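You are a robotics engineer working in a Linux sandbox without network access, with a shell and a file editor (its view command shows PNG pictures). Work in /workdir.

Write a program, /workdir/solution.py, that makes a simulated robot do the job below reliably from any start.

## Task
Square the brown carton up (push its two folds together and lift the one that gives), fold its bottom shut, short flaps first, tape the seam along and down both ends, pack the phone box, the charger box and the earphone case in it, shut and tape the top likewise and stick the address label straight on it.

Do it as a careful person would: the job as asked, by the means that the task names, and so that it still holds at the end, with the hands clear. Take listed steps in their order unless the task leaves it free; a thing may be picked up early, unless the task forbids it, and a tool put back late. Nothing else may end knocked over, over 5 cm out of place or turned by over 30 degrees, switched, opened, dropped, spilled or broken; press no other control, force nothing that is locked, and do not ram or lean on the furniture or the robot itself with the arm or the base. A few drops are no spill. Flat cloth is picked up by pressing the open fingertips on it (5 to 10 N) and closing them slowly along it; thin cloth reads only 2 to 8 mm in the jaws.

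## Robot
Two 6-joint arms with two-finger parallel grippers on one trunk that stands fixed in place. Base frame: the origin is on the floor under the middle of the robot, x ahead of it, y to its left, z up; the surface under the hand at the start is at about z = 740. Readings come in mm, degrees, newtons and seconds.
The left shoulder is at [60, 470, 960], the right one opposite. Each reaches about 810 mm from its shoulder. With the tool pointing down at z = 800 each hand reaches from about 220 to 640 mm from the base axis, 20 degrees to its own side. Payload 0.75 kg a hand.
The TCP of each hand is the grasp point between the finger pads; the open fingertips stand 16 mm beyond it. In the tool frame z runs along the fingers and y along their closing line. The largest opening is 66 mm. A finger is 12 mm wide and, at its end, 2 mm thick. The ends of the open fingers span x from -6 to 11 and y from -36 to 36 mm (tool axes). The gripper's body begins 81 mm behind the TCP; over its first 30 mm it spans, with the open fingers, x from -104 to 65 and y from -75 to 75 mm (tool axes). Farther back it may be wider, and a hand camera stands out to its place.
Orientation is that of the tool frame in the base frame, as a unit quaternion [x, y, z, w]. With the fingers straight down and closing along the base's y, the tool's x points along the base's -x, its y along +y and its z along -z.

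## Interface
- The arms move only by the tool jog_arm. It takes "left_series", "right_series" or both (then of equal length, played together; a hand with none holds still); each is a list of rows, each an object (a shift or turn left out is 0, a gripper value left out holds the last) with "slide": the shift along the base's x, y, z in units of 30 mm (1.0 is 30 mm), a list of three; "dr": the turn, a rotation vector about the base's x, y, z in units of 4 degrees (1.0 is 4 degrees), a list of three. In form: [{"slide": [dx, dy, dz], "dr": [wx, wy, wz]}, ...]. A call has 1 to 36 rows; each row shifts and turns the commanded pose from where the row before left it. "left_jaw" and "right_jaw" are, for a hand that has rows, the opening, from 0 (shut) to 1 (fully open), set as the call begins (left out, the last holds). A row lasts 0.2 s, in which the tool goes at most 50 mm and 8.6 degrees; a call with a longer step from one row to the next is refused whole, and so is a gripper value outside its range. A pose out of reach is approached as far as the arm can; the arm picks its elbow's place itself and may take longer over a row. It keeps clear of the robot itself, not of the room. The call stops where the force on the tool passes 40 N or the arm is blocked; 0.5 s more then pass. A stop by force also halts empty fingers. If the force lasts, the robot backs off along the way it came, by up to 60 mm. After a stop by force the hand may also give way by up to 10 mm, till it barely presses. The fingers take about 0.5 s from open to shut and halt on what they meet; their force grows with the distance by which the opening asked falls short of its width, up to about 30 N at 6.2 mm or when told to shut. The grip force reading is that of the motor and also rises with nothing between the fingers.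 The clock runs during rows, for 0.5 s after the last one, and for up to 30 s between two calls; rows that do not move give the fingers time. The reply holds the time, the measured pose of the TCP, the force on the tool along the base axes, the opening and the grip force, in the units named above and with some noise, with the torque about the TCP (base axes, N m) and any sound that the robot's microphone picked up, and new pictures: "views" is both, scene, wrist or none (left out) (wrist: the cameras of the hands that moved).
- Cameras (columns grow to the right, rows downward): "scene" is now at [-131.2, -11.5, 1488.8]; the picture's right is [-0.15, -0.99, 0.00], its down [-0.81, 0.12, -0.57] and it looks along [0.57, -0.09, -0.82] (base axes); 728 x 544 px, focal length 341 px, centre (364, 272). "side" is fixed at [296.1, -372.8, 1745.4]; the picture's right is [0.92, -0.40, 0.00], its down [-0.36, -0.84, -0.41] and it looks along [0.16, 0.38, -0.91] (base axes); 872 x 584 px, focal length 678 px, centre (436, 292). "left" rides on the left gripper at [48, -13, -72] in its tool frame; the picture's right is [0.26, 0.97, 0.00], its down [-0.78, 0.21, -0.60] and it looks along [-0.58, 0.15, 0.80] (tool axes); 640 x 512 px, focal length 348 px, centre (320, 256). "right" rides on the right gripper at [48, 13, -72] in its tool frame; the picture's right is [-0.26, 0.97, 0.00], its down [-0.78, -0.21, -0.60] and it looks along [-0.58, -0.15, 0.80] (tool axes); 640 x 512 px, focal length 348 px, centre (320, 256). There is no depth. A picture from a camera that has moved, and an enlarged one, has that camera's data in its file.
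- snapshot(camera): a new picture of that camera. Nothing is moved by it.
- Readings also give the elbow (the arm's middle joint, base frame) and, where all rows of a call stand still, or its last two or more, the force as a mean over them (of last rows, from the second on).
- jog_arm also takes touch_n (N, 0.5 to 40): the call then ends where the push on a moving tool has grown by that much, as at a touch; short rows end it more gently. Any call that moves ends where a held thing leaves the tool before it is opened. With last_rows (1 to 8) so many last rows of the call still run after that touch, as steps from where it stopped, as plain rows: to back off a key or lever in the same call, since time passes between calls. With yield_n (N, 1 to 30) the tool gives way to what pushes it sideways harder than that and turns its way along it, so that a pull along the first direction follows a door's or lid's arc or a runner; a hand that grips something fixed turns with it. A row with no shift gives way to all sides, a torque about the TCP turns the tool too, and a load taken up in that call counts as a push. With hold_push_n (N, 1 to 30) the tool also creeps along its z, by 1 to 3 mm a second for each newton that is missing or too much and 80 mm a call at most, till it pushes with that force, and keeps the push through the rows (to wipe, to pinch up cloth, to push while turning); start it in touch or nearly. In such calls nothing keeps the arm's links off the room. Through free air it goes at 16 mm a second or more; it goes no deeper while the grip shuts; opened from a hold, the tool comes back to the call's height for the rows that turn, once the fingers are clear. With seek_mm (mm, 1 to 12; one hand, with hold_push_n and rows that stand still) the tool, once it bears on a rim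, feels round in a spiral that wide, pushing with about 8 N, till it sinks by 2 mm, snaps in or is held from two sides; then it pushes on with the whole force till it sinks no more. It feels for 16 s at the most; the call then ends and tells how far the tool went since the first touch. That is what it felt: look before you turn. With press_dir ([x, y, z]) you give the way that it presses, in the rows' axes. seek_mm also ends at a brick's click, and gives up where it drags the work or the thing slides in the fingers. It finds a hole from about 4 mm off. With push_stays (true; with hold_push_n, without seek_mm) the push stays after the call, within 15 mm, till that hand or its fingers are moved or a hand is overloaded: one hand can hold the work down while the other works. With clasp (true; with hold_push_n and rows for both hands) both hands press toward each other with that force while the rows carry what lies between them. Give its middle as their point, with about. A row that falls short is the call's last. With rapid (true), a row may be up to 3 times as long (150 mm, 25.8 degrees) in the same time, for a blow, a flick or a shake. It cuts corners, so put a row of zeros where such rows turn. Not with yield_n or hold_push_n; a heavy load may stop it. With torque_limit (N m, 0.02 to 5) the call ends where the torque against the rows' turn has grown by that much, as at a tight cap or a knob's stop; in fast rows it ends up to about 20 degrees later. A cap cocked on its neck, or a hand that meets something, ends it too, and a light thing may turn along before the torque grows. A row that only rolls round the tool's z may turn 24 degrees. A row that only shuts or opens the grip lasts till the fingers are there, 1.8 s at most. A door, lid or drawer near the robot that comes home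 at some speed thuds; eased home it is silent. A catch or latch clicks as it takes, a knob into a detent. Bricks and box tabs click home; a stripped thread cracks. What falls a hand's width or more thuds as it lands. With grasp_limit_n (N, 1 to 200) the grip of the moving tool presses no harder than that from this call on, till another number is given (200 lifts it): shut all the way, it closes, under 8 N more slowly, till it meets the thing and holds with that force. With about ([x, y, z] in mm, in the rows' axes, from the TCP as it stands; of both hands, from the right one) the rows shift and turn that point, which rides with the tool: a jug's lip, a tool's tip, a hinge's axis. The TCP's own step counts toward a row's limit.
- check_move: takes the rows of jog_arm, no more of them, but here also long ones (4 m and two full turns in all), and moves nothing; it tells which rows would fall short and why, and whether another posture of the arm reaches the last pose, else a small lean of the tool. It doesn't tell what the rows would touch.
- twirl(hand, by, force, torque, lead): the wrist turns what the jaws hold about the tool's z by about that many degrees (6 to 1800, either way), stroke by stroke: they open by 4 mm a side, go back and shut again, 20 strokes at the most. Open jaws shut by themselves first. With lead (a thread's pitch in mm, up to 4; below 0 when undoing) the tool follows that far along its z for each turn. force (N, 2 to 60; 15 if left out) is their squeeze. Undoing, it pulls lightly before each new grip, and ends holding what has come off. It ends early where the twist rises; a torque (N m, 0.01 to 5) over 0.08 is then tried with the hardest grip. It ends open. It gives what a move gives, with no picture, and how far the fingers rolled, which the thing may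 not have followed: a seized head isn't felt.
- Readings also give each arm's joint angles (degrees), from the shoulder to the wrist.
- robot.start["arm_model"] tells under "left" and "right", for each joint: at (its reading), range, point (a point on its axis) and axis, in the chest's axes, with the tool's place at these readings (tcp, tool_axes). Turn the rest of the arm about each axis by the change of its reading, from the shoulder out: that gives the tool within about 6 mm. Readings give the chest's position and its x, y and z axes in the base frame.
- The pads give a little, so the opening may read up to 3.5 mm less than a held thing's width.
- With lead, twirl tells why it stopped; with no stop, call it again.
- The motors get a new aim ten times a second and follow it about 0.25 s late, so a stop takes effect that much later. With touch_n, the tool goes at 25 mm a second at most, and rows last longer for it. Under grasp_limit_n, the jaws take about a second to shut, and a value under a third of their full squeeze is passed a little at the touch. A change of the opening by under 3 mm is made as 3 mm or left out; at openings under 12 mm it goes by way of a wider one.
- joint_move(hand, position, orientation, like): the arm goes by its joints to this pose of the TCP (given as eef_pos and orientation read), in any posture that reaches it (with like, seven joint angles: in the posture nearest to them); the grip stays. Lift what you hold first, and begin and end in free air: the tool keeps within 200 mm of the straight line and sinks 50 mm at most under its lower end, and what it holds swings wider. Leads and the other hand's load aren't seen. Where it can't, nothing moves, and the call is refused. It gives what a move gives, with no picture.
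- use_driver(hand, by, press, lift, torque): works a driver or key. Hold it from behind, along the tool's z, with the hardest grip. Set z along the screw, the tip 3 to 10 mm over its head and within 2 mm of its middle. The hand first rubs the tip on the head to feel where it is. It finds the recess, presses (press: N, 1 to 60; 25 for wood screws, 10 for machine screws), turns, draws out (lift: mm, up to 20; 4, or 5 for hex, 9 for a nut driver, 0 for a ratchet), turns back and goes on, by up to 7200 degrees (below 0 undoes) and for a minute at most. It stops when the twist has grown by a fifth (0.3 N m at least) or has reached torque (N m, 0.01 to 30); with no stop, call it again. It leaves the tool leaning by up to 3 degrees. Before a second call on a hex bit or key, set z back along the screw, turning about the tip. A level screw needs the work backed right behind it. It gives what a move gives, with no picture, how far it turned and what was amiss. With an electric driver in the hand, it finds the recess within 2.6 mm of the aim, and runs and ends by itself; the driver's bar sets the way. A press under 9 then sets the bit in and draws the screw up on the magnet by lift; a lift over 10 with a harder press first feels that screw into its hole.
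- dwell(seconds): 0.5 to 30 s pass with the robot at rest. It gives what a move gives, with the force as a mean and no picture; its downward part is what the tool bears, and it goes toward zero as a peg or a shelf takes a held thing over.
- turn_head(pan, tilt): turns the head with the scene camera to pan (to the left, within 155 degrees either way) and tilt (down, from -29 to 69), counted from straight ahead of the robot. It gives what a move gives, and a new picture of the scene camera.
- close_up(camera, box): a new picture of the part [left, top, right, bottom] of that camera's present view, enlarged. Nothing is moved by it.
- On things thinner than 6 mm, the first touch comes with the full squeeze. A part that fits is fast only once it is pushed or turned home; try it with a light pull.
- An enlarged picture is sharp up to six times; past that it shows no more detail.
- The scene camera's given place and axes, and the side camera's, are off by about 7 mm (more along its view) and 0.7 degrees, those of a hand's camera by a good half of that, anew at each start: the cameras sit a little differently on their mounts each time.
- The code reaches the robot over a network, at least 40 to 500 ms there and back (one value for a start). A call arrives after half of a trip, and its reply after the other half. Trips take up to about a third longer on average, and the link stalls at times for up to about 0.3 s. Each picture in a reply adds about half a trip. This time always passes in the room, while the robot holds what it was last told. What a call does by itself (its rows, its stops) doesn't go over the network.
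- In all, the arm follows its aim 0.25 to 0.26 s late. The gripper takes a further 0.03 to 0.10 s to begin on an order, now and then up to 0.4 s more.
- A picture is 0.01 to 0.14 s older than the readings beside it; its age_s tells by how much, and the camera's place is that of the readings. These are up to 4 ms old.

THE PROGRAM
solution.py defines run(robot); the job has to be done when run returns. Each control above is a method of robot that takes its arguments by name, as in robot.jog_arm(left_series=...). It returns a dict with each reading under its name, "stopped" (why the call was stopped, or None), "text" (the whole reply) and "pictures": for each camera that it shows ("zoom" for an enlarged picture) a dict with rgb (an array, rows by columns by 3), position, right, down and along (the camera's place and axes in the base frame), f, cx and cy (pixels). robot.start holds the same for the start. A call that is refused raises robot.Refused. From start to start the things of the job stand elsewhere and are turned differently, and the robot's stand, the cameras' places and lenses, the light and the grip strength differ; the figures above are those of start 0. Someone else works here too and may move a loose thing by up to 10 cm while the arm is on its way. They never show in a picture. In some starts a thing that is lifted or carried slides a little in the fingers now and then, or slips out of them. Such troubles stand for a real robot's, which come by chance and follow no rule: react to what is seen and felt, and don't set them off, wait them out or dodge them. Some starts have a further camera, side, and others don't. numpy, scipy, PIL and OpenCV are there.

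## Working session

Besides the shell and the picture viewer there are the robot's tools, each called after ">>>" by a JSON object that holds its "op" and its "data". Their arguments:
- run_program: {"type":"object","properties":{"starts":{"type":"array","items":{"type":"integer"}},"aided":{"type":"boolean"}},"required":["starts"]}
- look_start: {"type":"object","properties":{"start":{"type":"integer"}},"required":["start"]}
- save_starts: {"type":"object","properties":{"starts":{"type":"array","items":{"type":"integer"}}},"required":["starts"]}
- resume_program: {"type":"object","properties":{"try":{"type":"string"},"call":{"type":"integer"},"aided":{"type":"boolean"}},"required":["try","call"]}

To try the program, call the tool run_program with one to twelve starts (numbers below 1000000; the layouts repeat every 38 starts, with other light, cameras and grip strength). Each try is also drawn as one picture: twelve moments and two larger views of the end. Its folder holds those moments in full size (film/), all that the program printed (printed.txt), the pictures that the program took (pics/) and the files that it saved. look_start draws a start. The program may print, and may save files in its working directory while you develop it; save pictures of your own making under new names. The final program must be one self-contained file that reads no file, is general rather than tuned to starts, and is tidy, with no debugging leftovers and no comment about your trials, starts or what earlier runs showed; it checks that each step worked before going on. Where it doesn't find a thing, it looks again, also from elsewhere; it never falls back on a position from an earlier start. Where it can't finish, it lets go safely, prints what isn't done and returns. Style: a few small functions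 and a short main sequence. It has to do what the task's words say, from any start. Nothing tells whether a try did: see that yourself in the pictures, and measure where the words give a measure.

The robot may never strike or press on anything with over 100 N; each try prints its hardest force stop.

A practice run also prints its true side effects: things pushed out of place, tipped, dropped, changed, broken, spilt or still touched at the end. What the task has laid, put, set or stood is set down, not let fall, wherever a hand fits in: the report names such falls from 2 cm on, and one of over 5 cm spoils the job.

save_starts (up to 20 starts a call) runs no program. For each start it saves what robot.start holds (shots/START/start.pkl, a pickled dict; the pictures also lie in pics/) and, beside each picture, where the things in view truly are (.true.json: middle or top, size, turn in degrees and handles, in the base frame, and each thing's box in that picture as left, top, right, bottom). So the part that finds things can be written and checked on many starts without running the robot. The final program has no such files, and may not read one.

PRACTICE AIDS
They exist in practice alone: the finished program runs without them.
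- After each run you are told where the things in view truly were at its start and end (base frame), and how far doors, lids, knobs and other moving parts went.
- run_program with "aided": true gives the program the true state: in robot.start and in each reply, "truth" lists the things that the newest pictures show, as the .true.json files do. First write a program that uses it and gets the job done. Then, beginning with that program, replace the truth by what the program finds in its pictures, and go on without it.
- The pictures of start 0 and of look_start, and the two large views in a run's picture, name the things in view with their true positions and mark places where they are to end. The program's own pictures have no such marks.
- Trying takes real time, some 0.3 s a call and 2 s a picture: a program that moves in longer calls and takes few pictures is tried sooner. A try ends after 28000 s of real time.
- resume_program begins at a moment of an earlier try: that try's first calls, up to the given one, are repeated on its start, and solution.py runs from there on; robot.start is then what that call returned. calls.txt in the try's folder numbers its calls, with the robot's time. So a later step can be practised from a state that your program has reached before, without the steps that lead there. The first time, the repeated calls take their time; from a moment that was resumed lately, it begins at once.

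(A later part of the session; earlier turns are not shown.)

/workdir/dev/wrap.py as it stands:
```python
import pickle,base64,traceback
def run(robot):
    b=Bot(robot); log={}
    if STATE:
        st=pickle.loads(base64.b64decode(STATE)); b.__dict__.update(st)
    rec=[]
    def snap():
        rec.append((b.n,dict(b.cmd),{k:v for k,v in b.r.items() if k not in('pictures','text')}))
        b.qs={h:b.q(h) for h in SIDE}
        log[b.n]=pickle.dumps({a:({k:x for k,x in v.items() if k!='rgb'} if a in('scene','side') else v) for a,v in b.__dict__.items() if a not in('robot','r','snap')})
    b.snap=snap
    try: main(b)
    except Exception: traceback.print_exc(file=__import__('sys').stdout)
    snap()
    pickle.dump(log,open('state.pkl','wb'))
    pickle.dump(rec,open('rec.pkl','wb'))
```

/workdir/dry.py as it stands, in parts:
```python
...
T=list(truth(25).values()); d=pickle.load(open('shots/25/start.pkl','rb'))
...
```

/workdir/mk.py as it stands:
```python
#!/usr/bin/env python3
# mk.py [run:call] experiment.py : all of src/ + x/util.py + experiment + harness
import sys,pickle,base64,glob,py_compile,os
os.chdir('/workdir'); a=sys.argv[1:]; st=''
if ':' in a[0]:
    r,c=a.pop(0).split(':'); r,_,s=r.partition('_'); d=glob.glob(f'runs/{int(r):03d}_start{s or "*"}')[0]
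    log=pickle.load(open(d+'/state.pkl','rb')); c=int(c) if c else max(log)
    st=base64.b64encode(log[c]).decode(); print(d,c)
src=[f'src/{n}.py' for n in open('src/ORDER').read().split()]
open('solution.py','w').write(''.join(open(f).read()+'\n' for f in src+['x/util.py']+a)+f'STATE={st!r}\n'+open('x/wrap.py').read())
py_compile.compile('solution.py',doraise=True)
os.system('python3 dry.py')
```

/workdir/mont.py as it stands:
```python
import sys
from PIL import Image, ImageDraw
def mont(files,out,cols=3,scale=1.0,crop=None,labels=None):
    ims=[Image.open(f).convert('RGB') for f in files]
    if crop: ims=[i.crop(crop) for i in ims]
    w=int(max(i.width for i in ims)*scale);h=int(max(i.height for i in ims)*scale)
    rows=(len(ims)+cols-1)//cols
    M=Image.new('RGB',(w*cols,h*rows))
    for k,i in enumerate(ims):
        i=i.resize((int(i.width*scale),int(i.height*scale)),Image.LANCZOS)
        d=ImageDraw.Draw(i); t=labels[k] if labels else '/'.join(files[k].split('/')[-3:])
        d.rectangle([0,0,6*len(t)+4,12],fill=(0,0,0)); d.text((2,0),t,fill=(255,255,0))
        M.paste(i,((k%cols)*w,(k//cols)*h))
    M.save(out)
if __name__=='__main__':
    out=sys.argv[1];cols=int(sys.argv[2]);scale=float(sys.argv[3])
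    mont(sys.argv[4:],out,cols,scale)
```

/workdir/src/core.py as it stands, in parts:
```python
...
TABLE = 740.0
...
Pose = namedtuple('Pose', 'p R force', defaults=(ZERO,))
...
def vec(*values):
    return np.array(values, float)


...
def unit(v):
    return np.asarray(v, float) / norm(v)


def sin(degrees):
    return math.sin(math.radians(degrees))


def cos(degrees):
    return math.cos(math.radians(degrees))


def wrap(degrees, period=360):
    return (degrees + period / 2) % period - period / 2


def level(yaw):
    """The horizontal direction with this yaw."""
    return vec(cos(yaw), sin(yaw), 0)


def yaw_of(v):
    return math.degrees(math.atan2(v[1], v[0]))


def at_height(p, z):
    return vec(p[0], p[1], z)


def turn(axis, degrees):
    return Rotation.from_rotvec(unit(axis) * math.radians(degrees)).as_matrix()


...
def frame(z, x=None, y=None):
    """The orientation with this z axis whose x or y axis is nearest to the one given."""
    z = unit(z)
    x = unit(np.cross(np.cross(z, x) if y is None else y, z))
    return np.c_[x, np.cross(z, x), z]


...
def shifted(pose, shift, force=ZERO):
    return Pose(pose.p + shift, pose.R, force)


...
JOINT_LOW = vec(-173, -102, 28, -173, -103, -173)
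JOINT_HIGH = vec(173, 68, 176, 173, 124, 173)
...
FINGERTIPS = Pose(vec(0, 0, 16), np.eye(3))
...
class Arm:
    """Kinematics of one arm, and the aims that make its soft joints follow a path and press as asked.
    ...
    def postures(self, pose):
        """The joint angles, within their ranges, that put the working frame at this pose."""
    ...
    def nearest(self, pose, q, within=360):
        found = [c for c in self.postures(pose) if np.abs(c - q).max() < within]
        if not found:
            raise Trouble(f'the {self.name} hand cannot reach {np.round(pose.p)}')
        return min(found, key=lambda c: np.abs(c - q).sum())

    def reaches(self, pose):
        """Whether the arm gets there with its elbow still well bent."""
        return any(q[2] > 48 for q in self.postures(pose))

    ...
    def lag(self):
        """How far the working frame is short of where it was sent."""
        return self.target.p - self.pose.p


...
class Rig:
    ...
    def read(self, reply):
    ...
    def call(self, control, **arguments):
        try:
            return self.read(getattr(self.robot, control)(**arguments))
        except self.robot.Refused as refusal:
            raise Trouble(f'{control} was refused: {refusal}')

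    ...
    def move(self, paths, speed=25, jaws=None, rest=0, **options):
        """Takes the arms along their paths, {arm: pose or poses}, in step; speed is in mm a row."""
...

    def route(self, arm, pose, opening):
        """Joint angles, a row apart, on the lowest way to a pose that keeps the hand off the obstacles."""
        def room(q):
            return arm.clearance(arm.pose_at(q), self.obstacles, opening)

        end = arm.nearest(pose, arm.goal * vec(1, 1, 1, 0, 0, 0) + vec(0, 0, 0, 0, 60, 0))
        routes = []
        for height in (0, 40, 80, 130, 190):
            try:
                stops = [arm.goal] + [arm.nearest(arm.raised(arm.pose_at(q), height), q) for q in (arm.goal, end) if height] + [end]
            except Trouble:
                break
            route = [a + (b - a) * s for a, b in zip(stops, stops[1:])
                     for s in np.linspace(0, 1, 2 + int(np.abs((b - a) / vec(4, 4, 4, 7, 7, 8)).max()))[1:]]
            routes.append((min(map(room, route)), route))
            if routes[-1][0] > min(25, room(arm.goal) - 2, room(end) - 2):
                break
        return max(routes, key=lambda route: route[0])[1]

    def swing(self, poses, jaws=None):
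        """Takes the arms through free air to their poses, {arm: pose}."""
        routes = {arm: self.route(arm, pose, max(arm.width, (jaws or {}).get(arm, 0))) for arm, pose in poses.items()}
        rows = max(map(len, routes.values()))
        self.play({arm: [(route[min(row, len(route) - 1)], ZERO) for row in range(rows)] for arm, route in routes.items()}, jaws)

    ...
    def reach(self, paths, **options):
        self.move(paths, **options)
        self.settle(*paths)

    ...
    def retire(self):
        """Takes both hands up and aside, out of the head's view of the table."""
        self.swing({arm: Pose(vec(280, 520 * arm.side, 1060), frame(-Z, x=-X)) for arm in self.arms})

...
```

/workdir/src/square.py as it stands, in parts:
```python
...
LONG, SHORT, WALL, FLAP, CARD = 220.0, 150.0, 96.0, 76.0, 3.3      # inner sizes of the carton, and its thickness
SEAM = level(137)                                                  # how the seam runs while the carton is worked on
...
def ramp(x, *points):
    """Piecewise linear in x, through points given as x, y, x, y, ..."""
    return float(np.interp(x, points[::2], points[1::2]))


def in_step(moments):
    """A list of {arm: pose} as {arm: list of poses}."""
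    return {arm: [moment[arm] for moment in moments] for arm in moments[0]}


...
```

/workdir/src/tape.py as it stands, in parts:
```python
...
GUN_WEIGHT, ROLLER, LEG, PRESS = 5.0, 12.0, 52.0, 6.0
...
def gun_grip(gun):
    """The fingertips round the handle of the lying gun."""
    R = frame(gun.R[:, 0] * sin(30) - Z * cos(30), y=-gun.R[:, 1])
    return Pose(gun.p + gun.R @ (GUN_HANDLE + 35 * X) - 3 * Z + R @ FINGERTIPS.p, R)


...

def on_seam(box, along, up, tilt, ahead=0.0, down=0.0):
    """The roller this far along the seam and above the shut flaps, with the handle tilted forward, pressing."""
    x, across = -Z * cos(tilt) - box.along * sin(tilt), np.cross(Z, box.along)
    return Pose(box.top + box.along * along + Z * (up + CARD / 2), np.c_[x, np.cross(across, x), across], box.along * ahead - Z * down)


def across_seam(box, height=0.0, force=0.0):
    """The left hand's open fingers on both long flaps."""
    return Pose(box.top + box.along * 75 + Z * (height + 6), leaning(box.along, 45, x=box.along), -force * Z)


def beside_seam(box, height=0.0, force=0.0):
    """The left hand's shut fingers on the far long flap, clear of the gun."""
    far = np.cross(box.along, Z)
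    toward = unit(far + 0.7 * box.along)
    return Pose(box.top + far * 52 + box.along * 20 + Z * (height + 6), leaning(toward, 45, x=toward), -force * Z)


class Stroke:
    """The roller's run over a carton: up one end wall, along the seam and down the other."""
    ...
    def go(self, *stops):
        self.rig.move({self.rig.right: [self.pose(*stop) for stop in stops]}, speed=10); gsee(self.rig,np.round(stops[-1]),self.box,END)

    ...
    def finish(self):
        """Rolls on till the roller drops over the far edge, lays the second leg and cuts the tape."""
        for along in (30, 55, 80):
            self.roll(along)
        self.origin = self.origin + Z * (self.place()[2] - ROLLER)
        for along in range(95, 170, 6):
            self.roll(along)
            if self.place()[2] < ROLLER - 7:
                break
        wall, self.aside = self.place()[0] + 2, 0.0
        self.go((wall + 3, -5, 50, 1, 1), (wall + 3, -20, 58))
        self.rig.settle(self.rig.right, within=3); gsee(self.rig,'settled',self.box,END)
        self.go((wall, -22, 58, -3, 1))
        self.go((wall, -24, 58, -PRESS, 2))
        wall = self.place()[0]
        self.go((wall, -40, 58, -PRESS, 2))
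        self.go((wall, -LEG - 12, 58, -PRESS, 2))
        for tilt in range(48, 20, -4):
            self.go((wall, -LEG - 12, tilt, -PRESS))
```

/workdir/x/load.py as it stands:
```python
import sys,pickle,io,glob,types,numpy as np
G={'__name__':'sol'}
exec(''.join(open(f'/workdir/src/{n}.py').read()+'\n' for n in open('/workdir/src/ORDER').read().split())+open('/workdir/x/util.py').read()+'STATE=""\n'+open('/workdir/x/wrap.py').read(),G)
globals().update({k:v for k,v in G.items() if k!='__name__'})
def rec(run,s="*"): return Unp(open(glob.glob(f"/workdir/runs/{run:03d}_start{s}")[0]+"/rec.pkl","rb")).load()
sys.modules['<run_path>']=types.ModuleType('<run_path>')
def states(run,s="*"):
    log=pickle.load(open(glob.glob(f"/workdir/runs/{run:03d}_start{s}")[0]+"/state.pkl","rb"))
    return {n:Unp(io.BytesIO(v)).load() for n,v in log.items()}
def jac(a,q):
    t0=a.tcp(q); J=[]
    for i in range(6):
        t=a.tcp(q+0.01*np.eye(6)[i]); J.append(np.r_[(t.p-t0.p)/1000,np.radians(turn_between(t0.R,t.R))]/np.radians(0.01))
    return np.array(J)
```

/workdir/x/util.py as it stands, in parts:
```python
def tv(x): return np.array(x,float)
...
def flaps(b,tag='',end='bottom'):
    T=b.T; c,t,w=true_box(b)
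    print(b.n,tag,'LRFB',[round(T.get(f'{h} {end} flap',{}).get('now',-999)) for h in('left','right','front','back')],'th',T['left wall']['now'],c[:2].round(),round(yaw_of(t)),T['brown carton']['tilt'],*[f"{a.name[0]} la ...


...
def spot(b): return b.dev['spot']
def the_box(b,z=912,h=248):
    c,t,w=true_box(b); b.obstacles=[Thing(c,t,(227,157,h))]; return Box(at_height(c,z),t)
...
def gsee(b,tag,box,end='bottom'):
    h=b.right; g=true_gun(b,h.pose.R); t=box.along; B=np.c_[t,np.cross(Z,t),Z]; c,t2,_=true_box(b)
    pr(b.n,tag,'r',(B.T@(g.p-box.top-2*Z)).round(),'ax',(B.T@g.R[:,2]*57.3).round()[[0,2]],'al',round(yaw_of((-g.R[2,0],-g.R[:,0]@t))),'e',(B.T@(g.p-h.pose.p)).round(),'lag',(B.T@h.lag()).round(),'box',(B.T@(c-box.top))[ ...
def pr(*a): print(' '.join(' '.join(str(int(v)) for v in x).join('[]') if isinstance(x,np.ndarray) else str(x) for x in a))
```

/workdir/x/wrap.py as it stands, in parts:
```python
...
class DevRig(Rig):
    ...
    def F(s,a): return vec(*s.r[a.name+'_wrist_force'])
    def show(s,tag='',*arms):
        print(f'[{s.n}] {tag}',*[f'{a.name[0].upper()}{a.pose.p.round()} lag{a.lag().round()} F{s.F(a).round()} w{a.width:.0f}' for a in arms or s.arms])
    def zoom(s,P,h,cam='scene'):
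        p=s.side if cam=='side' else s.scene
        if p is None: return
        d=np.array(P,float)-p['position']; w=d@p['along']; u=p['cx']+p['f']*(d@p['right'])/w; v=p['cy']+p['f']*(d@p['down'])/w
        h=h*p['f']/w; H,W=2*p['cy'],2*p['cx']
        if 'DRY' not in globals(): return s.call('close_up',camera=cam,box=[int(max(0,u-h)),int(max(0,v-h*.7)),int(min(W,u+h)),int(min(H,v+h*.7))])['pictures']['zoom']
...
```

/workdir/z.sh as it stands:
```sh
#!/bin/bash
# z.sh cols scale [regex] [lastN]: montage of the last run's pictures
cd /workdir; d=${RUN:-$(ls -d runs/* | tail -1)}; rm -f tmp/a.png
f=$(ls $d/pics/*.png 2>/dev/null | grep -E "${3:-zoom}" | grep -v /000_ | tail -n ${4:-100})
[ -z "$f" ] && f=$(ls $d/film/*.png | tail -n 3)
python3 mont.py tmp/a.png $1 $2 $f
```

```bash
cd /workdir; python3 - <<'E'
s=open('src/tape.py').read()
a=s.index('def on_seam'); b=s.index('def across_seam')
s=s[:a]+'''def return_gun(rig, gun):
    hand, grip = rig.right, gun_grip(gun)
    rig.swing({hand: shifted(gun, 230 * Z)})
    hand.work = FINGERTIPS
    rig.reach({hand: shifted(grip, 45 * Z)})
    rig.move({hand: grip}, speed=8)
    hand.load = 0.0
    rig.move({hand: grip}, rest=2); rig.show('gun down',hand)
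    rig.grip(hand, 66)
    rig.move({hand: [shifted(grip, -70 * grip.R[:, 2]), shifted(grip, 80 * Z - 110 * grip.R[:, 2])]})


'''+s[b:]
s=s.replace("""            self.go((wall, -LEG - 12, tilt, -PRESS))
""","""            self.go((wall, -LEG - 12, tilt, -PRESS))
            if 'snap' in self.rig.heard:
                break
        self.go((wall + 10, -LEG - 12, tilt), (wall + 30, -LEG, tilt), (wall + 35, 70, 30))
""")
open('src/tape.py','w').write(s)
s=open('x/util.py').read()
s=s.replace("' '.join(b.heard)); b.heard=[]","' '.join(b.heard[b.dev.get('nh',0):])); b.dev['nh']=len(b.heard)")
open('x/util.py','w').write(s)
E
cat > x/t3.py <<'E'
END='bottom'
def main(b):
    L,R=b.arms; box=b.dev['box']; s=Stroke(b,box)
    s.go((141,-64,44),(161,-52,44),(166,70,30))
    b.move({L:[beside_seam(box,0),beside_seam(box,80)]})
    b.swing({L:Pose(vec(280,520,1060),frame(-Z,x=-X))})
    return_gun(b,b.dev['gun'])
    b.retire(); b.call('snapshot',camera='scene'); print(b.T['blue tape gun'],[k for k in b.T if 'tape' in k]); flaps(b,'end',END)
    b.zoom(box.top,170); b.zoom(box.top,170,'side')
E
./mk.py 89:184 x/t3.py
```

```text
dry right: [-29. -25.  63. -74.  13. -13.] .. [ 96.  33. 144. 115.  94. 140.] left: [-13. -25.  57.   0.  54. -76.] .. [ 46.  40. 112.  45.  94. -13.]
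runs/089_start25 184
```

>>> {"op": "resume_program", "data": {"try": "089_start25", "call": 184, "aided": true}}

```text
start 25: the program ran to its end; ended at 479 s after 17 calls; force stops 0; side effects: none; picture: runs/090_start25/film.png
truly, at the start (base frame, mm): brown carton middle [430.0, -145.0, 742.0], turned -90.0 degrees; phone box middle [320.0, 80.0, 757.0], turned -88.0 degrees; brown carton inside top [388.0, -145.0, 818.0], turned -90.0 degrees; charger box middle [396.0, 152.0, 757.0], turned 4.0 degrees; earphone case middle [604.0, -40.0, 752.0], turned -114.0 degrees; address label middle [585.0, 80.0, 815.0], turned -90.0 degrees; brown carton back wall middle [430.0, -295.0, 751.0], turned to 178.0 degrees (shut 90.0, open 0.0); brown carton back top flap middle [516.0, -295.0, 751.0], turned to 0.0 degrees (shut 90.0, open 0.0); brown carton back bottom flap middle [344.0, -295.0, 751.0], turned to 0.0 degrees (shut 90.0, open 0.0); brown carton front top flap middle [516.0, -145.0, 742.0], turned to 0.0 degrees (shut 90.0, open 0.0); brown carton left wall middle [430.0, -110.0, 748.0], turned to 2.0 degrees (shut 90.0, open 0.0); brown carton left top flap middle [512.0, -110.0, 748.0], turned to 0.0 degrees (shut 90.0, open 0.0); brown carton front bottom flap middle [344.0, -145.0, 742.0], turned to 0.0 degrees (shut 90.0, open 0.0); brown carton left bottom flap middle [348.0, -110.0, 748.0], turned to 0.0 degrees (shut 90.0, open 0.0); blue tape gun middle [464.0, -543.0, 769.0], turned 5.0 degrees; yellow test lead middle [325.0, 336.0, 743.0]
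truly, at the end (base frame, mm): brown carton middle [428.0, -63.0, 864.0], turned 134.0 degrees; phone box middle [314.0, 147.0, 757.0], turned -88.0 degrees; brown carton inside top [373.0, -116.0, 906.0], turned 134.0 degrees; charger box middle [396.0, 152.0, 757.0], turned 4.0 degrees; earphone case middle [604.0, -40.0, 752.0], turned -114.0 degrees; address label middle [585.0, 80.0, 815.0], turned -90.0 degrees; yellow banana plug middle [303.0, 483.0, 746.0], turned 0.0 degrees; yellow banana plug middle [347.0, 483.0, 746.0], turned 0.0 degrees; white usb plug middle [408.0, 481.0, 744.0], turned 0.0 degrees; white usb plug middle [452.0, 481.0, 744.0], turned 0.0 degrees; blue tape gun middle [466.0, -545.0, 769.0], turned 7.0 degrees; yellow test lead middle [325.0, 336.0, 743.0]; white test lead middle [430.0, 339.0, 742.0]; brown carton back wall middle [314.0, -165.0, 864.0], turned to 92.4 degrees (shut 90.0, open 0.0); brown carton left bottom flap middle [423.0, -166.0, 908.0], turned to 91.0 degrees (shut 90.0, open 0.0); brown carton back bottom flap middle [341.0, -139.0, 912.0], turned to 90.4 degrees (shut 90.0, open 0.0)
truly, parts that move: brown carton back wall turns from 90 (shut) to 0 (open) degrees: 178 at the start, 92.3 to 178 on the way, 92.4 at the end; brown carton back top flap turns from 90 (shut) to 0 (open) degrees: 0 at the start, 0 to 2.8 on the way, 1.8 at the end; brown carton back bottom flap turns from 90 (shut) to 0 (open) degrees: 0 at the start, 0 to 90.5 on the way, 90.4 at the end; brown carton front top flap turns from 90 (shut) to 0 (open) degrees: 0 at the start, 0 to 0 on the way, 0 at the end; brown carton left wall turns from 90 (shut) to 0 (open) degrees: 2 at the start, 2 to 87.7 on the way, 87.6 at the end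; brown carton left top flap turns from 90 (shut) to 0 (open) degrees: 0 at the start, 0 to 0 on the way, 0 at the end; brown carton front bottom flap turns from 90 (shut) to 0 (open) degrees: 0 at the start, 0 to 90.4 on the way, 90.4 at the end; brown carton left bottom flap turns from 90 (shut) to 0 (open) degrees: 0 at the start, 0 to 91.6 on the way, 91 at the end
TEXT 0 heard: snap
185 [166 70 30] r [175 0 64] ax [3 0] al 25 e [6 4 -6] lag [-3 4 -1] box [-2 4] snap
[195] gun down R[ 416. -568.  752.] lag[-1.  4.  0.] F[-3.  1.  6.] w22
{'name': 'blue tape gun', 'centre': [466.0, -545.0, 769.0], 'size': [307.0, 125.0, 58.0], 'yaw': 7.0, 'tilt': 0, 'foot_top_z': [740.0, 798.0], 'handles': [[375.0, -574.0, 769.0]]} ['blue tape gun']
199 end LRFB [91, 95, 90, 90] th 87.6 [ 371. -114.] 134 90 l lag[ 1. -2.  3.] F2 r lag[ 0.  4. -3.] F5
```

```bash
cd /workdir; ./z.sh 2 1
```

```text
(no output)
```

View /workdir/tmp/a.png

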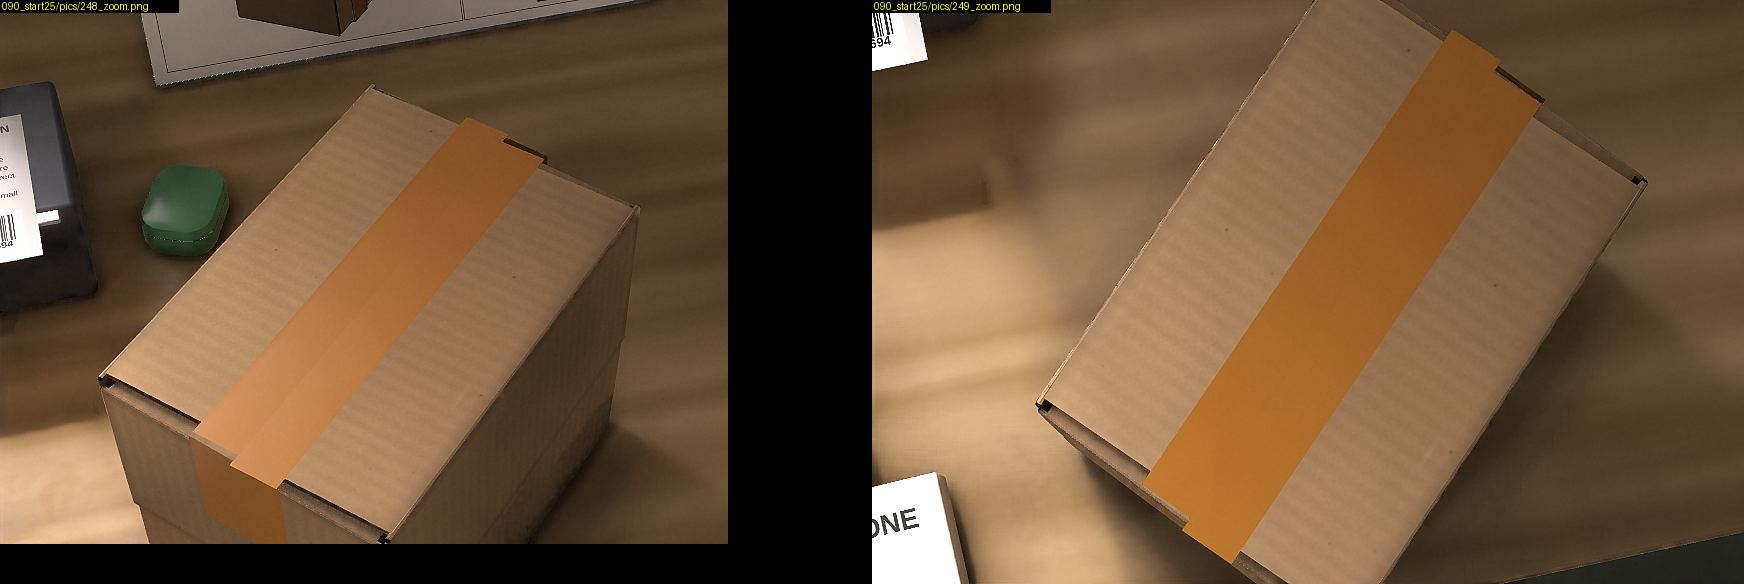

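```bash
cd /workdir; python3 -c "
import cv2,glob
f=sorted(glob.glob('runs/090*/pics/*scene.png'))[-1]; im=cv2.imread(f); cv2.imwrite('tmp/a.png',cv2.resize(im[190:340,280:430],None,fx=4,fy=4,interpolation=cv2.INTER_CUBIC))"; tail -3 runs/090*/calls.txt
```

```text
199 477.4 s snapshot
200 478.1 s close_up
201 478.6 s close_up
```

View /workdir/tmp/a.png

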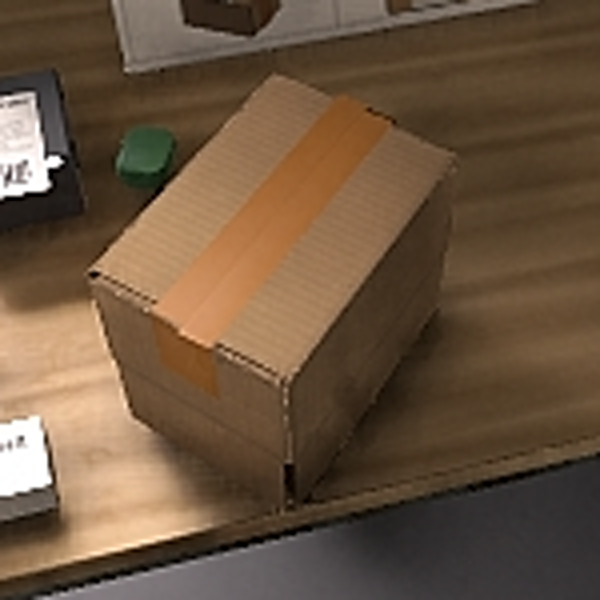

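```bash
cd /workdir
cat > src/flip.py <<'E'
# ---------------------------------------------------------------- turning over

FORK = 44.0     # the opening with which a hand takes an upright edge of the carton


def turn_over(rig, box, spot, sense=1):
    """Takes the carton by two opposite upright edges, rolls it over their diagonal and sets it down at spot."""
    far = np.cross(box.along, Z)
    corner, bisector = box.along * (LONG / 2 + CARD) + far * (SHORT / 2 + CARD), unit(box.along + far)
    start, end = box.top - 58 * Z, at_height(spot, TABLE + 60)
    swing = wrap(yaw_of(SEAM) - yaw_of(corner))

    def hands(centre, part, force=0.0, out=0.0):
        R = turn(Z, swing * part) @ turn(corner, 180 * part * sense)
        pitch = ramp(part, 0, 28, 1, -35)
        return {arm: Pose(centre + R @ (corner - bisector * (FORK / 2 - out)) * arm.side,
                          R @ frame(-bisector * arm.side * cos(pitch) - Z * sin(pitch), x=Z), -R @ unit(corner) * arm.side * force)
                for arm in rig.arms}

    rig.swing(hands(start + 40 * Z, 0, out=60), jaws={arm: FORK for arm in rig.arms})
    rig.reach(hands(start, 0, out=15)); rig.show('near')
    rig.move(in_step([hands(start, 0), hands(start, 0, 7)]), speed=6, rest=2); fsee(rig,'clasp')
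    high = [at_height(start + (end - start) * part, TABLE + 225) for part in np.linspace(0, 1, 13)]
    rig.move(hands(high[0], 0, 7), speed=12); fsee(rig,'up')
    for k in range(4):
        rig.move(in_step([hands(centre, part, 7) for centre, part in list(zip(high, np.linspace(0, 1, 13)))[1+3*k:4+3*k]]), speed=12); fsee(rig,k)
    rig.move(hands(end + 20 * Z, 1, 7), speed=12); fsee(rig,'low')
    rig.move(hands(end - 4 * Z, 1, 7), speed=6); fsee(rig,'down')
    rig.move(in_step([hands(end, 1), hands(end + 5 * Z, 1, out=45), hands(end + 120 * Z, 1, out=70)]), speed=12); fsee(rig,'free')
E
echo "core square goods flaps tape flip" > src/ORDER
cat >> x/util.py <<'E'
def fsee(b,tag):
    c=b.T['brown carton']; pr(b.n,tag,tv(c['centre']),c['yaw'],c['tilt'],'in',tv(b.T['inside']['top']),*[x for a in b.arms for x in (a.name[0],a.lag().round(),b.F(a).round(),round(a.width))])
E
cat > x/v1.py <<'E'
END='top'
def main(b):
    box=the_box(b,h=175)
    turn_over(b,box,vec(372,-89,TABLE),SENSE)
    b.call('snapshot',camera='scene'); fsee(b,'end')
E
for s in 1 -1; do echo "SENSE=$s" > x/sense.py; ./mk.py 90:199 x/sense.py x/v1.py; done
```

```text
tion.py", line 924, in main
    turn_over(b,box,vec(372,-89,TABLE),SENSE)
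    ~~~~~~~~~^^^^^^^^^^^^^^^^^^^^^^^^^^^^^^^^
  File "solution.py", line 844, in turn_over
    rig.move(in_step([hands(centre, part, 7) for centre, part in list(zip(high, np.linspace(0, 1, 13)))[1+3*k:4+3*k]]), speed=12); fsee(rig,k)
    ~~~~~~~~^^^^^^^^^^^^^^^^^^^^^^^^^^^^^^^^^^^^^^^^^^^^^^^^^^^^^^^^^^^^^^^^^^^^^^^^^^^^^^^^^^^^^^^^^^^^^^^^^^^^^^^^^^^^^^^^^^^^^
  File "solution.py", line 275, in move
    track.append((arm.nearest(pose, track[-1][0], within=50), pose.force))
                  ~~~~~~~~~~~^^^^^^^^^^^^^^^^^^^^^^^^^^^^^^^
  File "solution.py", line 171, in nearest
    raise Trouble(f'the {self.name} hand cannot reach {np.round(pose.p)}')
sol.Trouble: the left hand cannot reach [319.   1. 969.]
[204] end L[331.   1. 968.] lag[0. 0. 0.] F[2. 0. 0.] w0 R[ 411. -217.  962.] lag[0. 0. 0.] F[ 1. -1. -4.] w66

dry left: [ -9. -22. 104.   7.  40.  -8.] .. [ 44.  32. 118. 129.  90.  73.] right: [-12. -21. 100.   6.  61.  -8.] .. [  9.  26. 125.  82.  91.  98.]
runs/090_start25 199
tion.py", line 924, in main
    turn_over(b,box,vec(372,-89,TABLE),SENSE)
    ~~~~~~~~~^^^^^^^^^^^^^^^^^^^^^^^^^^^^^^^^
  File "solution.py", line 844, in turn_over
    rig.move(in_step([hands(centre, part, 7) for centre, part in list(zip(high, np.linspace(0, 1, 13)))[1+3*k:4+3*k]]), speed=12); fsee(rig,k)
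    ~~~~~~~~^^^^^^^^^^^^^^^^^^^^^^^^^^^^^^^^^^^^^^^^^^^^^^^^^^^^^^^^^^^^^^^^^^^^^^^^^^^^^^^^^^^^^^^^^^^^^^^^^^^^^^^^^^^^^^^^^^^^^
  File "solution.py", line 275, in move
    track.append((arm.nearest(pose, track[-1][0], within=50), pose.force))
                  ~~~~~~~~~~~^^^^^^^^^^^^^^^^^^^^^^^^^^^^^^^
  File "solution.py", line 171, in nearest
    raise Trouble(f'the {self.name} hand cannot reach {np.round(pose.p)}')
sol.Trouble: the left hand cannot reach [311.   0. 961.]
[205] end L[317.   1. 961.] lag[0. 0. 0.] F[2. 0. 0.] w0 R[ 426. -204.  969.] lag[0. 0. 0.] F[ 1. -1. -4.] w66

dry left: [ -9. -22. 104.   7.  29. -83.] .. [ 59.  32. 126. 170.  90.  72.] right: [-12. -21.  85.   6.  61. -40.] .. [ 10.  46. 125.  92. 113.  59.]
runs/090_start25 199
```

```bash
cd /workdir; python3 - <<'E'
s=open('src/core.py').read()
s=s.replace('''    def reaches(self, pose):''','''    def follows(self, q, path):
        """Whether the arm, from these joint angles, gets along a path of poses without a change of posture."""
        try:
            for pose in path:
                q = self.nearest(pose, q, within=70)
        except Trouble:
            return False
        return True

    def reaches(self, pose):''')
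s=s.replace("def route(self, arm, pose, opening):","def route(self, arm, pose, opening, onward):")
s=s.replace('''        end = arm.nearest(pose, arm.goal * vec(1, 1, 1, 0, 0, 0) + vec(0, 0, 0, 0, 60, 0))
''','''        end = arm.nearest(pose, arm.goal * vec(1, 1, 1, 0, 0, 0) + vec(0, 0, 0, 0, 60, 0))
        end = next((q for q in [end] + arm.postures(pose) if arm.follows(q, onward)), end)
''')
s=s.replace('''    def swing(self, poses, jaws=None):
        """Takes the arms through free air to their poses, {arm: pose}."""
        routes = {arm: self.route(arm, pose, max(arm.width, (jaws or {}).get(arm, 0))) for arm, pose in poses.items()}
''','''    def swing(self, poses, jaws=None, onward=None):
        """Takes the arms through free air to their poses, {arm: pose}, in postures that suit the paths onward."""
        routes = {arm: self.route(arm, pose, max(arm.width, (jaws or {}).get(arm, 0)), (onward or {}).get(arm, ()))
                  for arm, pose in poses.items()}
''')
open('src/core.py','w').write(s)
s=open('src/flip.py').read()
s=s.replace("    high = [at_height(start + (end - start) * part, TABLE + 225) for part in np.linspace(0, 1, 13)]\n","")
s=s.replace("""    rig.swing(hands(start + 40 * Z, 0, out=60), jaws={arm: FORK for arm in rig.arms})
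""","""    high = [at_height(start + (end - start) * part, TABLE + 225) for part in np.linspace(0, 1, 13)]
    roll = in_step([hands(centre, part, 7) for centre, part in zip(high, np.linspace(0, 1, 13))])
    rig.swing(hands(start + 40 * Z, 0, out=60), jaws={arm: FORK for arm in rig.arms}, onward=roll); print(*[(a.goal,a.joints) for a in rig.arms])
""")
open('src/flip.py','w').write(s)
E
for s in 1 -1; do echo "SENSE=$s" > x/sense.py; ./mk.py 90:199 x/sense.py x/v1.py | tail -4; done
```

```text
[206] end L[317.   1. 969.] lag[0. 0. 0.] F[2. 0. 0.] w0 R[ 426. -204.  961.] lag[0. 0. 0.] F[ 1. -1. -4.] w66

dry left: [ -10.  -23.  104.  -97.  -74. -136.] .. [ 63.  32. 127.   5.  87. -19.] right: [-12. -21.  92.   6.  61.  -8.] .. [  9.  34. 125.  82.  96. 141.]
runs/090_start25 199
[205] end L[317.   1. 961.] lag[0. 0. 0.] F[2. 0. 0.] w0 R[ 426. -204.  969.] lag[0. 0. 0.] F[ 1. -1. -4.] w66

dry left: [ -9. -22. 104.   7.  29. -83.] .. [ 59.  32. 126. 170.  90.  72.] right: [-12. -21.  85.   6.  61. -40.] .. [ 10.  46. 125.  92. 113.  59.]
runs/090_start25 199
```

```bash
cd /workdir; cat > tmp/fl.py <<'E'
exec(open('/workdir/x/load.py').read())
L,R=Arm('left'),Arm('right'); JOINT_LOW[3]=JOINT_LOW[5]=-181; JOINT_HIGH[3]=JOINT_HIGH[5]=181
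t=level(135); far=np.cross(t,Z); corner=t*113.3+far*78.3; bis=unit(t+far)
for sense,xs in((1,1),(-1,1)):
  print('sense',sense)
  for part in np.linspace(0,1,7):
    Rr=turn(Z,35*part)@turn(corner,180*part*sense); pitch=ramp(part,0,28,1,-35); c=vec(372,-100,965)
    print(*[q.round()[2:] for arm in(L,R) for q in arm.postures(Pose(c+Rr@(corner-bis*22)*arm.side,Rr@frame(-bis*arm.side*cos(pitch)-Z*sin(pitch),x=Z*xs)))])
E
python3 tmp/fl.py
```

```text
sense 1
[107.  85.  41.  70.] [ 107.  -95.  -41. -110.] [119.  73.  65.  59.] [ 119. -107.  -65. -121.]
[114. 113.  55.  71.] [ 114.  -67.  -55. -109.] [104.  69.  84.  85.] [ 104. -111.  -84.  -95.]
[123. 146.  69.  76.] [ 123.  -34.  -69. -104.] [ 96.  72.  94. 112.] [  96. -108.  -94.  -68.]
[ 127. -176.   74.   89.] [127.   4. -74. -91.] [ 92.  73.  96. 141.] [  92. -107.  -96.  -39.]
[ 122. -138.   65.   99.] [122.  42. -65. -81.] [ 87.  68.  95. 174.] [  87. -112.  -95.   -6.]
[ 112. -103.   51.   99.] [112.  77. -51. -81.] [  73.   58.   99. -151.] [  73. -122.  -99.   29.]
[105. -70.  37.  93.] [105. 110. -37. -87.] [  42.   48.  117. -116.]
sense -1
[107.  85.  41.  70.] [ 107.  -95.  -41. -110.] [119.  73.  65.  59.] [ 119. -107.  -65. -121.]
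[120. 131.  30.   5.] [ 120.  -49.  -30. -175.] [121.  90.  76.  12.] [ 121.  -90.  -76. -168.]
[125. 162.  38. -49.] [125. -18. -38. 131.] [108.  91.  96. -20.] [108. -89. -96. 160.]
[126. 169.  42. -82.] [126. -11. -42.  98.] [ 85.  84. 113. -41.]
[ 125.  176.   31. -115.] [125.  -4. -31.  65.]
[ 119. -134.   17.  174.] [119.  46. -17.  -6.]
[105. -70.  37.  93.] [105. 110. -37. -87.] [  42.   48.  117. -116.]
```

```bash
cd /workdir; sed -i 's/sin(pitch), x=Z), /sin(pitch), x=Z * arm.side), /; s/swing = wrap(yaw_of(SEAM) - yaw_of(corner))/swing = wrap(125 - yaw_of(corner))/; s/, sense=1):/):/; s/ \* part \* sense)/ * part)/' src/flip.py; sed -i 's/,SENSE)/)/' x/v1.py; ./mk.py 90:199 x/v1.py | tail -4
```

```text
dry left: [ -10.  -23.  104.  -97.  -74. -136.] .. [ 76.  32. 130. 105.  87. -19.] right: [ -12.  -23.   52.    4.   61. -144.] .. [ 18.  57. 125.  82. 109.  63.]
runs/090_start25 199
```

>>> {"op": "resume_program", "data": {"try": "090_start25", "call": 199, "aided": true}}

```text
start 25: the program ran to its end; ended at 484 s after 1 calls; force stops 0; side effects: none; picture: runs/091_start25/film.png
truly, at the start (base frame, mm): brown carton middle [430.0, -145.0, 742.0], turned -90.0 degrees; phone box middle [320.0, 80.0, 757.0], turned -88.0 degrees; brown carton inside top [388.0, -145.0, 818.0], turned -90.0 degrees; charger box middle [396.0, 152.0, 757.0], turned 4.0 degrees; earphone case middle [604.0, -40.0, 752.0], turned -114.0 degrees; address label middle [585.0, 80.0, 815.0], turned -90.0 degrees; brown carton back wall middle [430.0, -295.0, 751.0], turned to 178.0 degrees (shut 90.0, open 0.0); brown carton back top flap middle [516.0, -295.0, 751.0], turned to 0.0 degrees (shut 90.0, open 0.0); brown carton back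 bottom flap middle [344.0, -295.0, 751.0], turned to 0.0 degrees (shut 90.0, open 0.0); brown carton front top flap middle [516.0, -145.0, 742.0], turned to 0.0 degrees (shut 90.0, open 0.0); brown carton left wall middle [430.0, -110.0, 748.0], turned to 2.0 degrees (shut 90.0, open 0.0); brown carton left top flap middle [512.0, -110.0, 748.0], turned to 0.0 degrees (shut 90.0, open 0.0); brown carton front bottom flap middle [344.0, -145.0, 742.0], turned to 0.0 degrees (shut 90.0, open 0.0); brown carton left bottom flap middle [348.0, -110.0, 748.0], turned to 0.0 degrees (shut 90.0, open 0.0); blue tape gun middle [464.0, -543.0, 769.0], turned 5.0 degrees; yellow test lead middle [325.0, 336.0, 743.0]
truly, at the end (base frame, mm): brown carton middle [428.0, -63.0, 864.0], turned 134.0 degrees; phone box middle [314.0, 147.0, 757.0], turned -88.0 degrees; brown carton inside top [373.0, -116.0, 906.0], turned 134.0 degrees; charger box middle [396.0, 152.0, 757.0], turned 4.0 degrees; earphone case middle [604.0, -40.0, 752.0], turned -114.0 degrees; address label middle [585.0, 80.0, 815.0], turned -90.0 degrees; brown carton left wall middle [448.0, -195.0, 864.0], turned to 87.6 degrees (shut 90.0, open 0.0); brown carton left bottom flap middle [423.0, -166.0, 908.0], turned to 91.0 degrees (shut 90.0, open 0.0); brown carton back wall middle [314.0, -165.0, 864.0], turned to 92.4 degrees (shut 90.0, open 0.0); brown carton back bottom flap middle [341.0, -139.0, 912.0], turned to 90.4 degrees (shut 90.0, open 0.0); brown carton left top flap middle [448.0, -195.0, 782.0], turned to 0.0 degrees (shut 90.0, open 0.0); brown carton back top flap middle [314.0, -164.0, 778.0], turned to 1.8 degrees (shut 90.0, open 0.0); brown carton front bottom flap middle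 [401.0, -89.0, 912.0], turned to 90.4 degrees (shut 90.0, open 0.0); brown carton right bottom flap middle [319.0, -62.0, 905.0], turned to 95.2 degrees (shut 90.0, open 0.0); white test lead middle [430.0, 339.0, 742.0]; blue tape gun middle [466.0, -545.0, 769.0], turned 7.0 degrees
truly, parts that move: brown carton back wall turns from 90 (shut) to 0 (open) degrees: 178 at the start, 92.4 to 178 on the way, 92.4 at the end; brown carton back top flap turns from 90 (shut) to 0 (open) degrees: 0 at the start, 0 to 1.8 on the way, 1.8 at the end; brown carton back bottom flap turns from 90 (shut) to 0 (open) degrees: 0 at the start, 0 to 90.4 on the way, 90.4 at the end; brown carton front top flap turns from 90 (shut) to 0 (open) degrees: 0 at the start, -0.5 to 0 on the way, -0.2 at the end; brown carton left wall turns from 90 (shut) to 0 (open) degrees: 2 at the start, 2 to 87.6 on the way, 87.6 at the end; brown carton left top flap turns from 90 (shut) to 0 (open) degrees: 0 at the start, 0 to 0 on the way, 0 at the end; brown carton front bottom flap turns from 90 (shut) to 0 (open) degrees: 0 at the start, 0 to 90.4 on the way, 90.4 at the end; brown carton left bottom flap turns from 90 (shut) to 0 (open) degrees: 0 at the start, 0 to 91.5 on the way, 91 at the end
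TEXT 200 left hand out of reach, approached as far as the arm can: row 27 (row 27: the arm can't take that pose from this posture; short by 6.0 mm and 2.0 degrees)
Traceback (most recent call last):
  File "solution.py", line 851, in turn_over
    rig.swing(hands(start + 40 * Z, 0, out=60), jaws={arm: FORK for arm in rig.arms}, onward=roll); print(*[(a.goal,a.joints) for a in rig.arms])
    ~~~~~~~~~^^^^^^^^^^^^^^^^^^^^^^^^^^^^^^^^^^^^^^^^^^^^^^^^^^^^^^^^^^^^^^^^^^^^^^^^^^^^^^^^^^^^^
  File "solution.py", line 313, in swing
    self.play({arm: [(route[min(row, len(route) - 1)], ZERO) for row in range(rows)] for arm, route in routes.items()}, jaws)
    ~~~~~~~~~^^^^^^^^^^^^^^^^^^^^^^^^^^^^^^^^^^^^^^^^^^^^^^^^^^^^^^^^^^^^^^^^^^^^^^^^^^^^^^^^^^^^^^^^^^^^^^^^^^^^^^^^^^^^^^^^
  File "solution.py", line 960, in play
    Rig.play(s,*a,**k); s.snap()
    ~~~~~~~~^^^^^^^^^^
  File "solution.py", line 332, in play
    raise Trouble(reply['stopped'] or 'an arm was in its own way or the other one\'s')
<run_path>.Trouble: an arm was in its own way or the other one's
[200] end L[556. 286. 986.] lag[0. 0. 0.] F[-1.  1.  1.] w44 R[ 380. -308.  922.] lag[0. 0. 0.] F[ 1. -1.  4.] w44
```

```bash
cd /workdir; python3 - <<'E'
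s=open('src/core.py').read()
a=s.index('    def follows'); b=s.index('    def reaches')
s=s[:a]+s[b:]
s=s.replace("def route(self, arm, pose, opening, onward):","def route(self, arm, pose, opening):")
s=s.replace("        end = next((q for q in [end] + arm.postures(pose) if arm.follows(q, onward)), end)\n","")
s=s.replace('''    def swing(self, poses, jaws=None, onward=None):
        """Takes the arms through free air to their poses, {arm: pose}, in postures that suit the paths onward."""
        routes = {arm: self.route(arm, pose, max(arm.width, (jaws or {}).get(arm, 0)), (onward or {}).get(arm, ()))
                  for arm, pose in poses.items()}
''','''    def swing(self, poses, jaws=None):
        """Takes the arms through free air to their poses, {arm: pose}."""
        routes = {arm: self.route(arm, pose, max(arm.width, (jaws or {}).get(arm, 0))) for arm, pose in poses.items()}
''')
open('src/core.py','w').write(s)
s=open('src/flip.py').read()
s=s.replace(", onward=roll); print(*[(a.goal,a.joints) for a in rig.arms])",")")
s=s.replace("    swing = wrap(125 - yaw_of(corner))\n","").replace("turn(Z, swing * part) @ turn","turn")
s=s.replace("at_height(spot, TABLE + 60)","at_height(box.top, TABLE + 60)").replace("def turn_over(rig, box, spot)","def turn_over(rig, box)")
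open('src/flip.py','w').write(s)
E
sed -i 's/,vec(372,-89,TABLE))/)/' x/v1.py; ./mk.py 90:199 x/v1.py | tail -4
```

```text
[205] end L[352.   1. 969.] lag[0. 0. 0.] F[2. 0. 0.] w0 R[ 390. -228.  961.] lag[0. 0. 0.] F[ 1. -1. -4.] w66

dry left: [ -9. -22. 104.   7.  40.  -8.] .. [ 47.  32. 118. 149.  90. 106.] right: [ -12.  -23.  112.    4.   61. -144.] .. [  9.  24. 125.  82.  92. -21.]
runs/090_start25 199
```

```bash
cd /workdir; cat > tmp/fl.py <<'E'
exec(open('/workdir/x/load.py').read())
L,R=Arm('left'),Arm('right'); JOINT_LOW[3]=JOINT_LOW[5]=-181; JOINT_HIGH[3]=JOINT_HIGH[5]=181
t=level(135); far=np.cross(t,Z); corner=t*113.3+far*78.3; bis=unit(t+far)
for ax,sense in((bis,1),(bis,-1),(unit(corner),1),(unit(corner),-1)):
  print('sense',sense)
  for part in np.linspace(0,1,7):
    Rr=turn(corner,180*part*sense); pitch=ramp(part,0,28,1,-35); c=vec(372,-110,965)
    print(*[q.round()[2:] for arm in(L,R) for q in arm.postures(Pose(c+Rr@(corner-bis*22)*arm.side,Rr@frame(-ax*arm.side*cos(pitch)-Z*sin(pitch),x=Z*arm.side))) if q[4]>0])
E
python3 tmp/fl.py
```

```text
sense 1
[106.  84.  40.  71.] [ 119.   72.   66. -121.]
[107. 105.  60.  77.] [113.  72.  80. -97.]
[112. 126.  72.  88.] [113.  77.  85. -74.]
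[120. 150.  74. 105.] [118.  82.  83. -48.]
[124. 171.  59. 126.] [121.  81.  77. -16.]
[121. 178.  28. 151.] [117.  70.  73.  23.]
[109.  68.  15. -77.] [104.  55.  81.  61.]
sense -1
[106.  84.  40.  71.] [ 119.   72.   66. -121.]
[115. 116.  34.  15.] [ 129.   95.   74. -171.]
[118. 131.  44. -28.] [125.  98.  91. 151.]
[116. 125.  49. -54.] [112.  89. 103. 125.]
[112. 111.  46. -72.] [100.  77. 106. 102.]
[109.  94.  34. -82.] [96. 64. 99. 81.]
[109.  68.  15. -77.] [104.  55.  81.  61.]
sense 1
[111.  95.  28.  68.] [ 111.   66.   75. -122.]
[112. 110.  48.  78.] [ 106.   71.   90. -100.]
[116. 127.  59.  91.] [109.  80.  95. -78.]
[121. 145.  59. 110.] [118.  88.  91. -54.]
[123. 158.  46. 133.] [126.  92.  80. -24.]
[118. 144.  23. 177.] [125.  81.  68.  18.]
[105.  70.  27. -87.] [111.  59.  72.  64.]
sense -1
[111.  95.  28.  68.] [ 111.   66.   75. -122.]
[120. 145.  35.  -7.] [ 121.   83.   76. -165.]
[122. 149.  54. -42.] [120.  88.  87. 158.]
[117. 134.  63. -65.] [112.  84.  95. 130.]
[111. 115.  59. -80.] [104.  74.  97. 106.]
[106.  95.  47. -89.] [103.  64.  89.  85.]
[105.  70.  27. -87.] [111.  59.  72.  64.]
```

```bash
cd /workdir; sed -i 's/turn(corner, 180 \* part)/turn(corner, -180 * part)/; s/frame(-bisector \* arm.side \* cos(pitch) - Z \* sin(pitch), x=Z \* arm.side)/frame(-unit(corner) * arm.side * cos(pitch) - Z * sin(pitch), x=Z)/' src/flip.py; ./mk.py 90:199 x/v1.py | tail -4
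```

```text
dry left: [  -9.  -23.  104.    7.   26. -148.] .. [ 51.  36. 123. 149.  90.  69.] right: [ -12.  -21.  104.    5.   60. -145.] .. [ 11.  33. 123.  89.  97.  58.]
runs/090_start25 199
```

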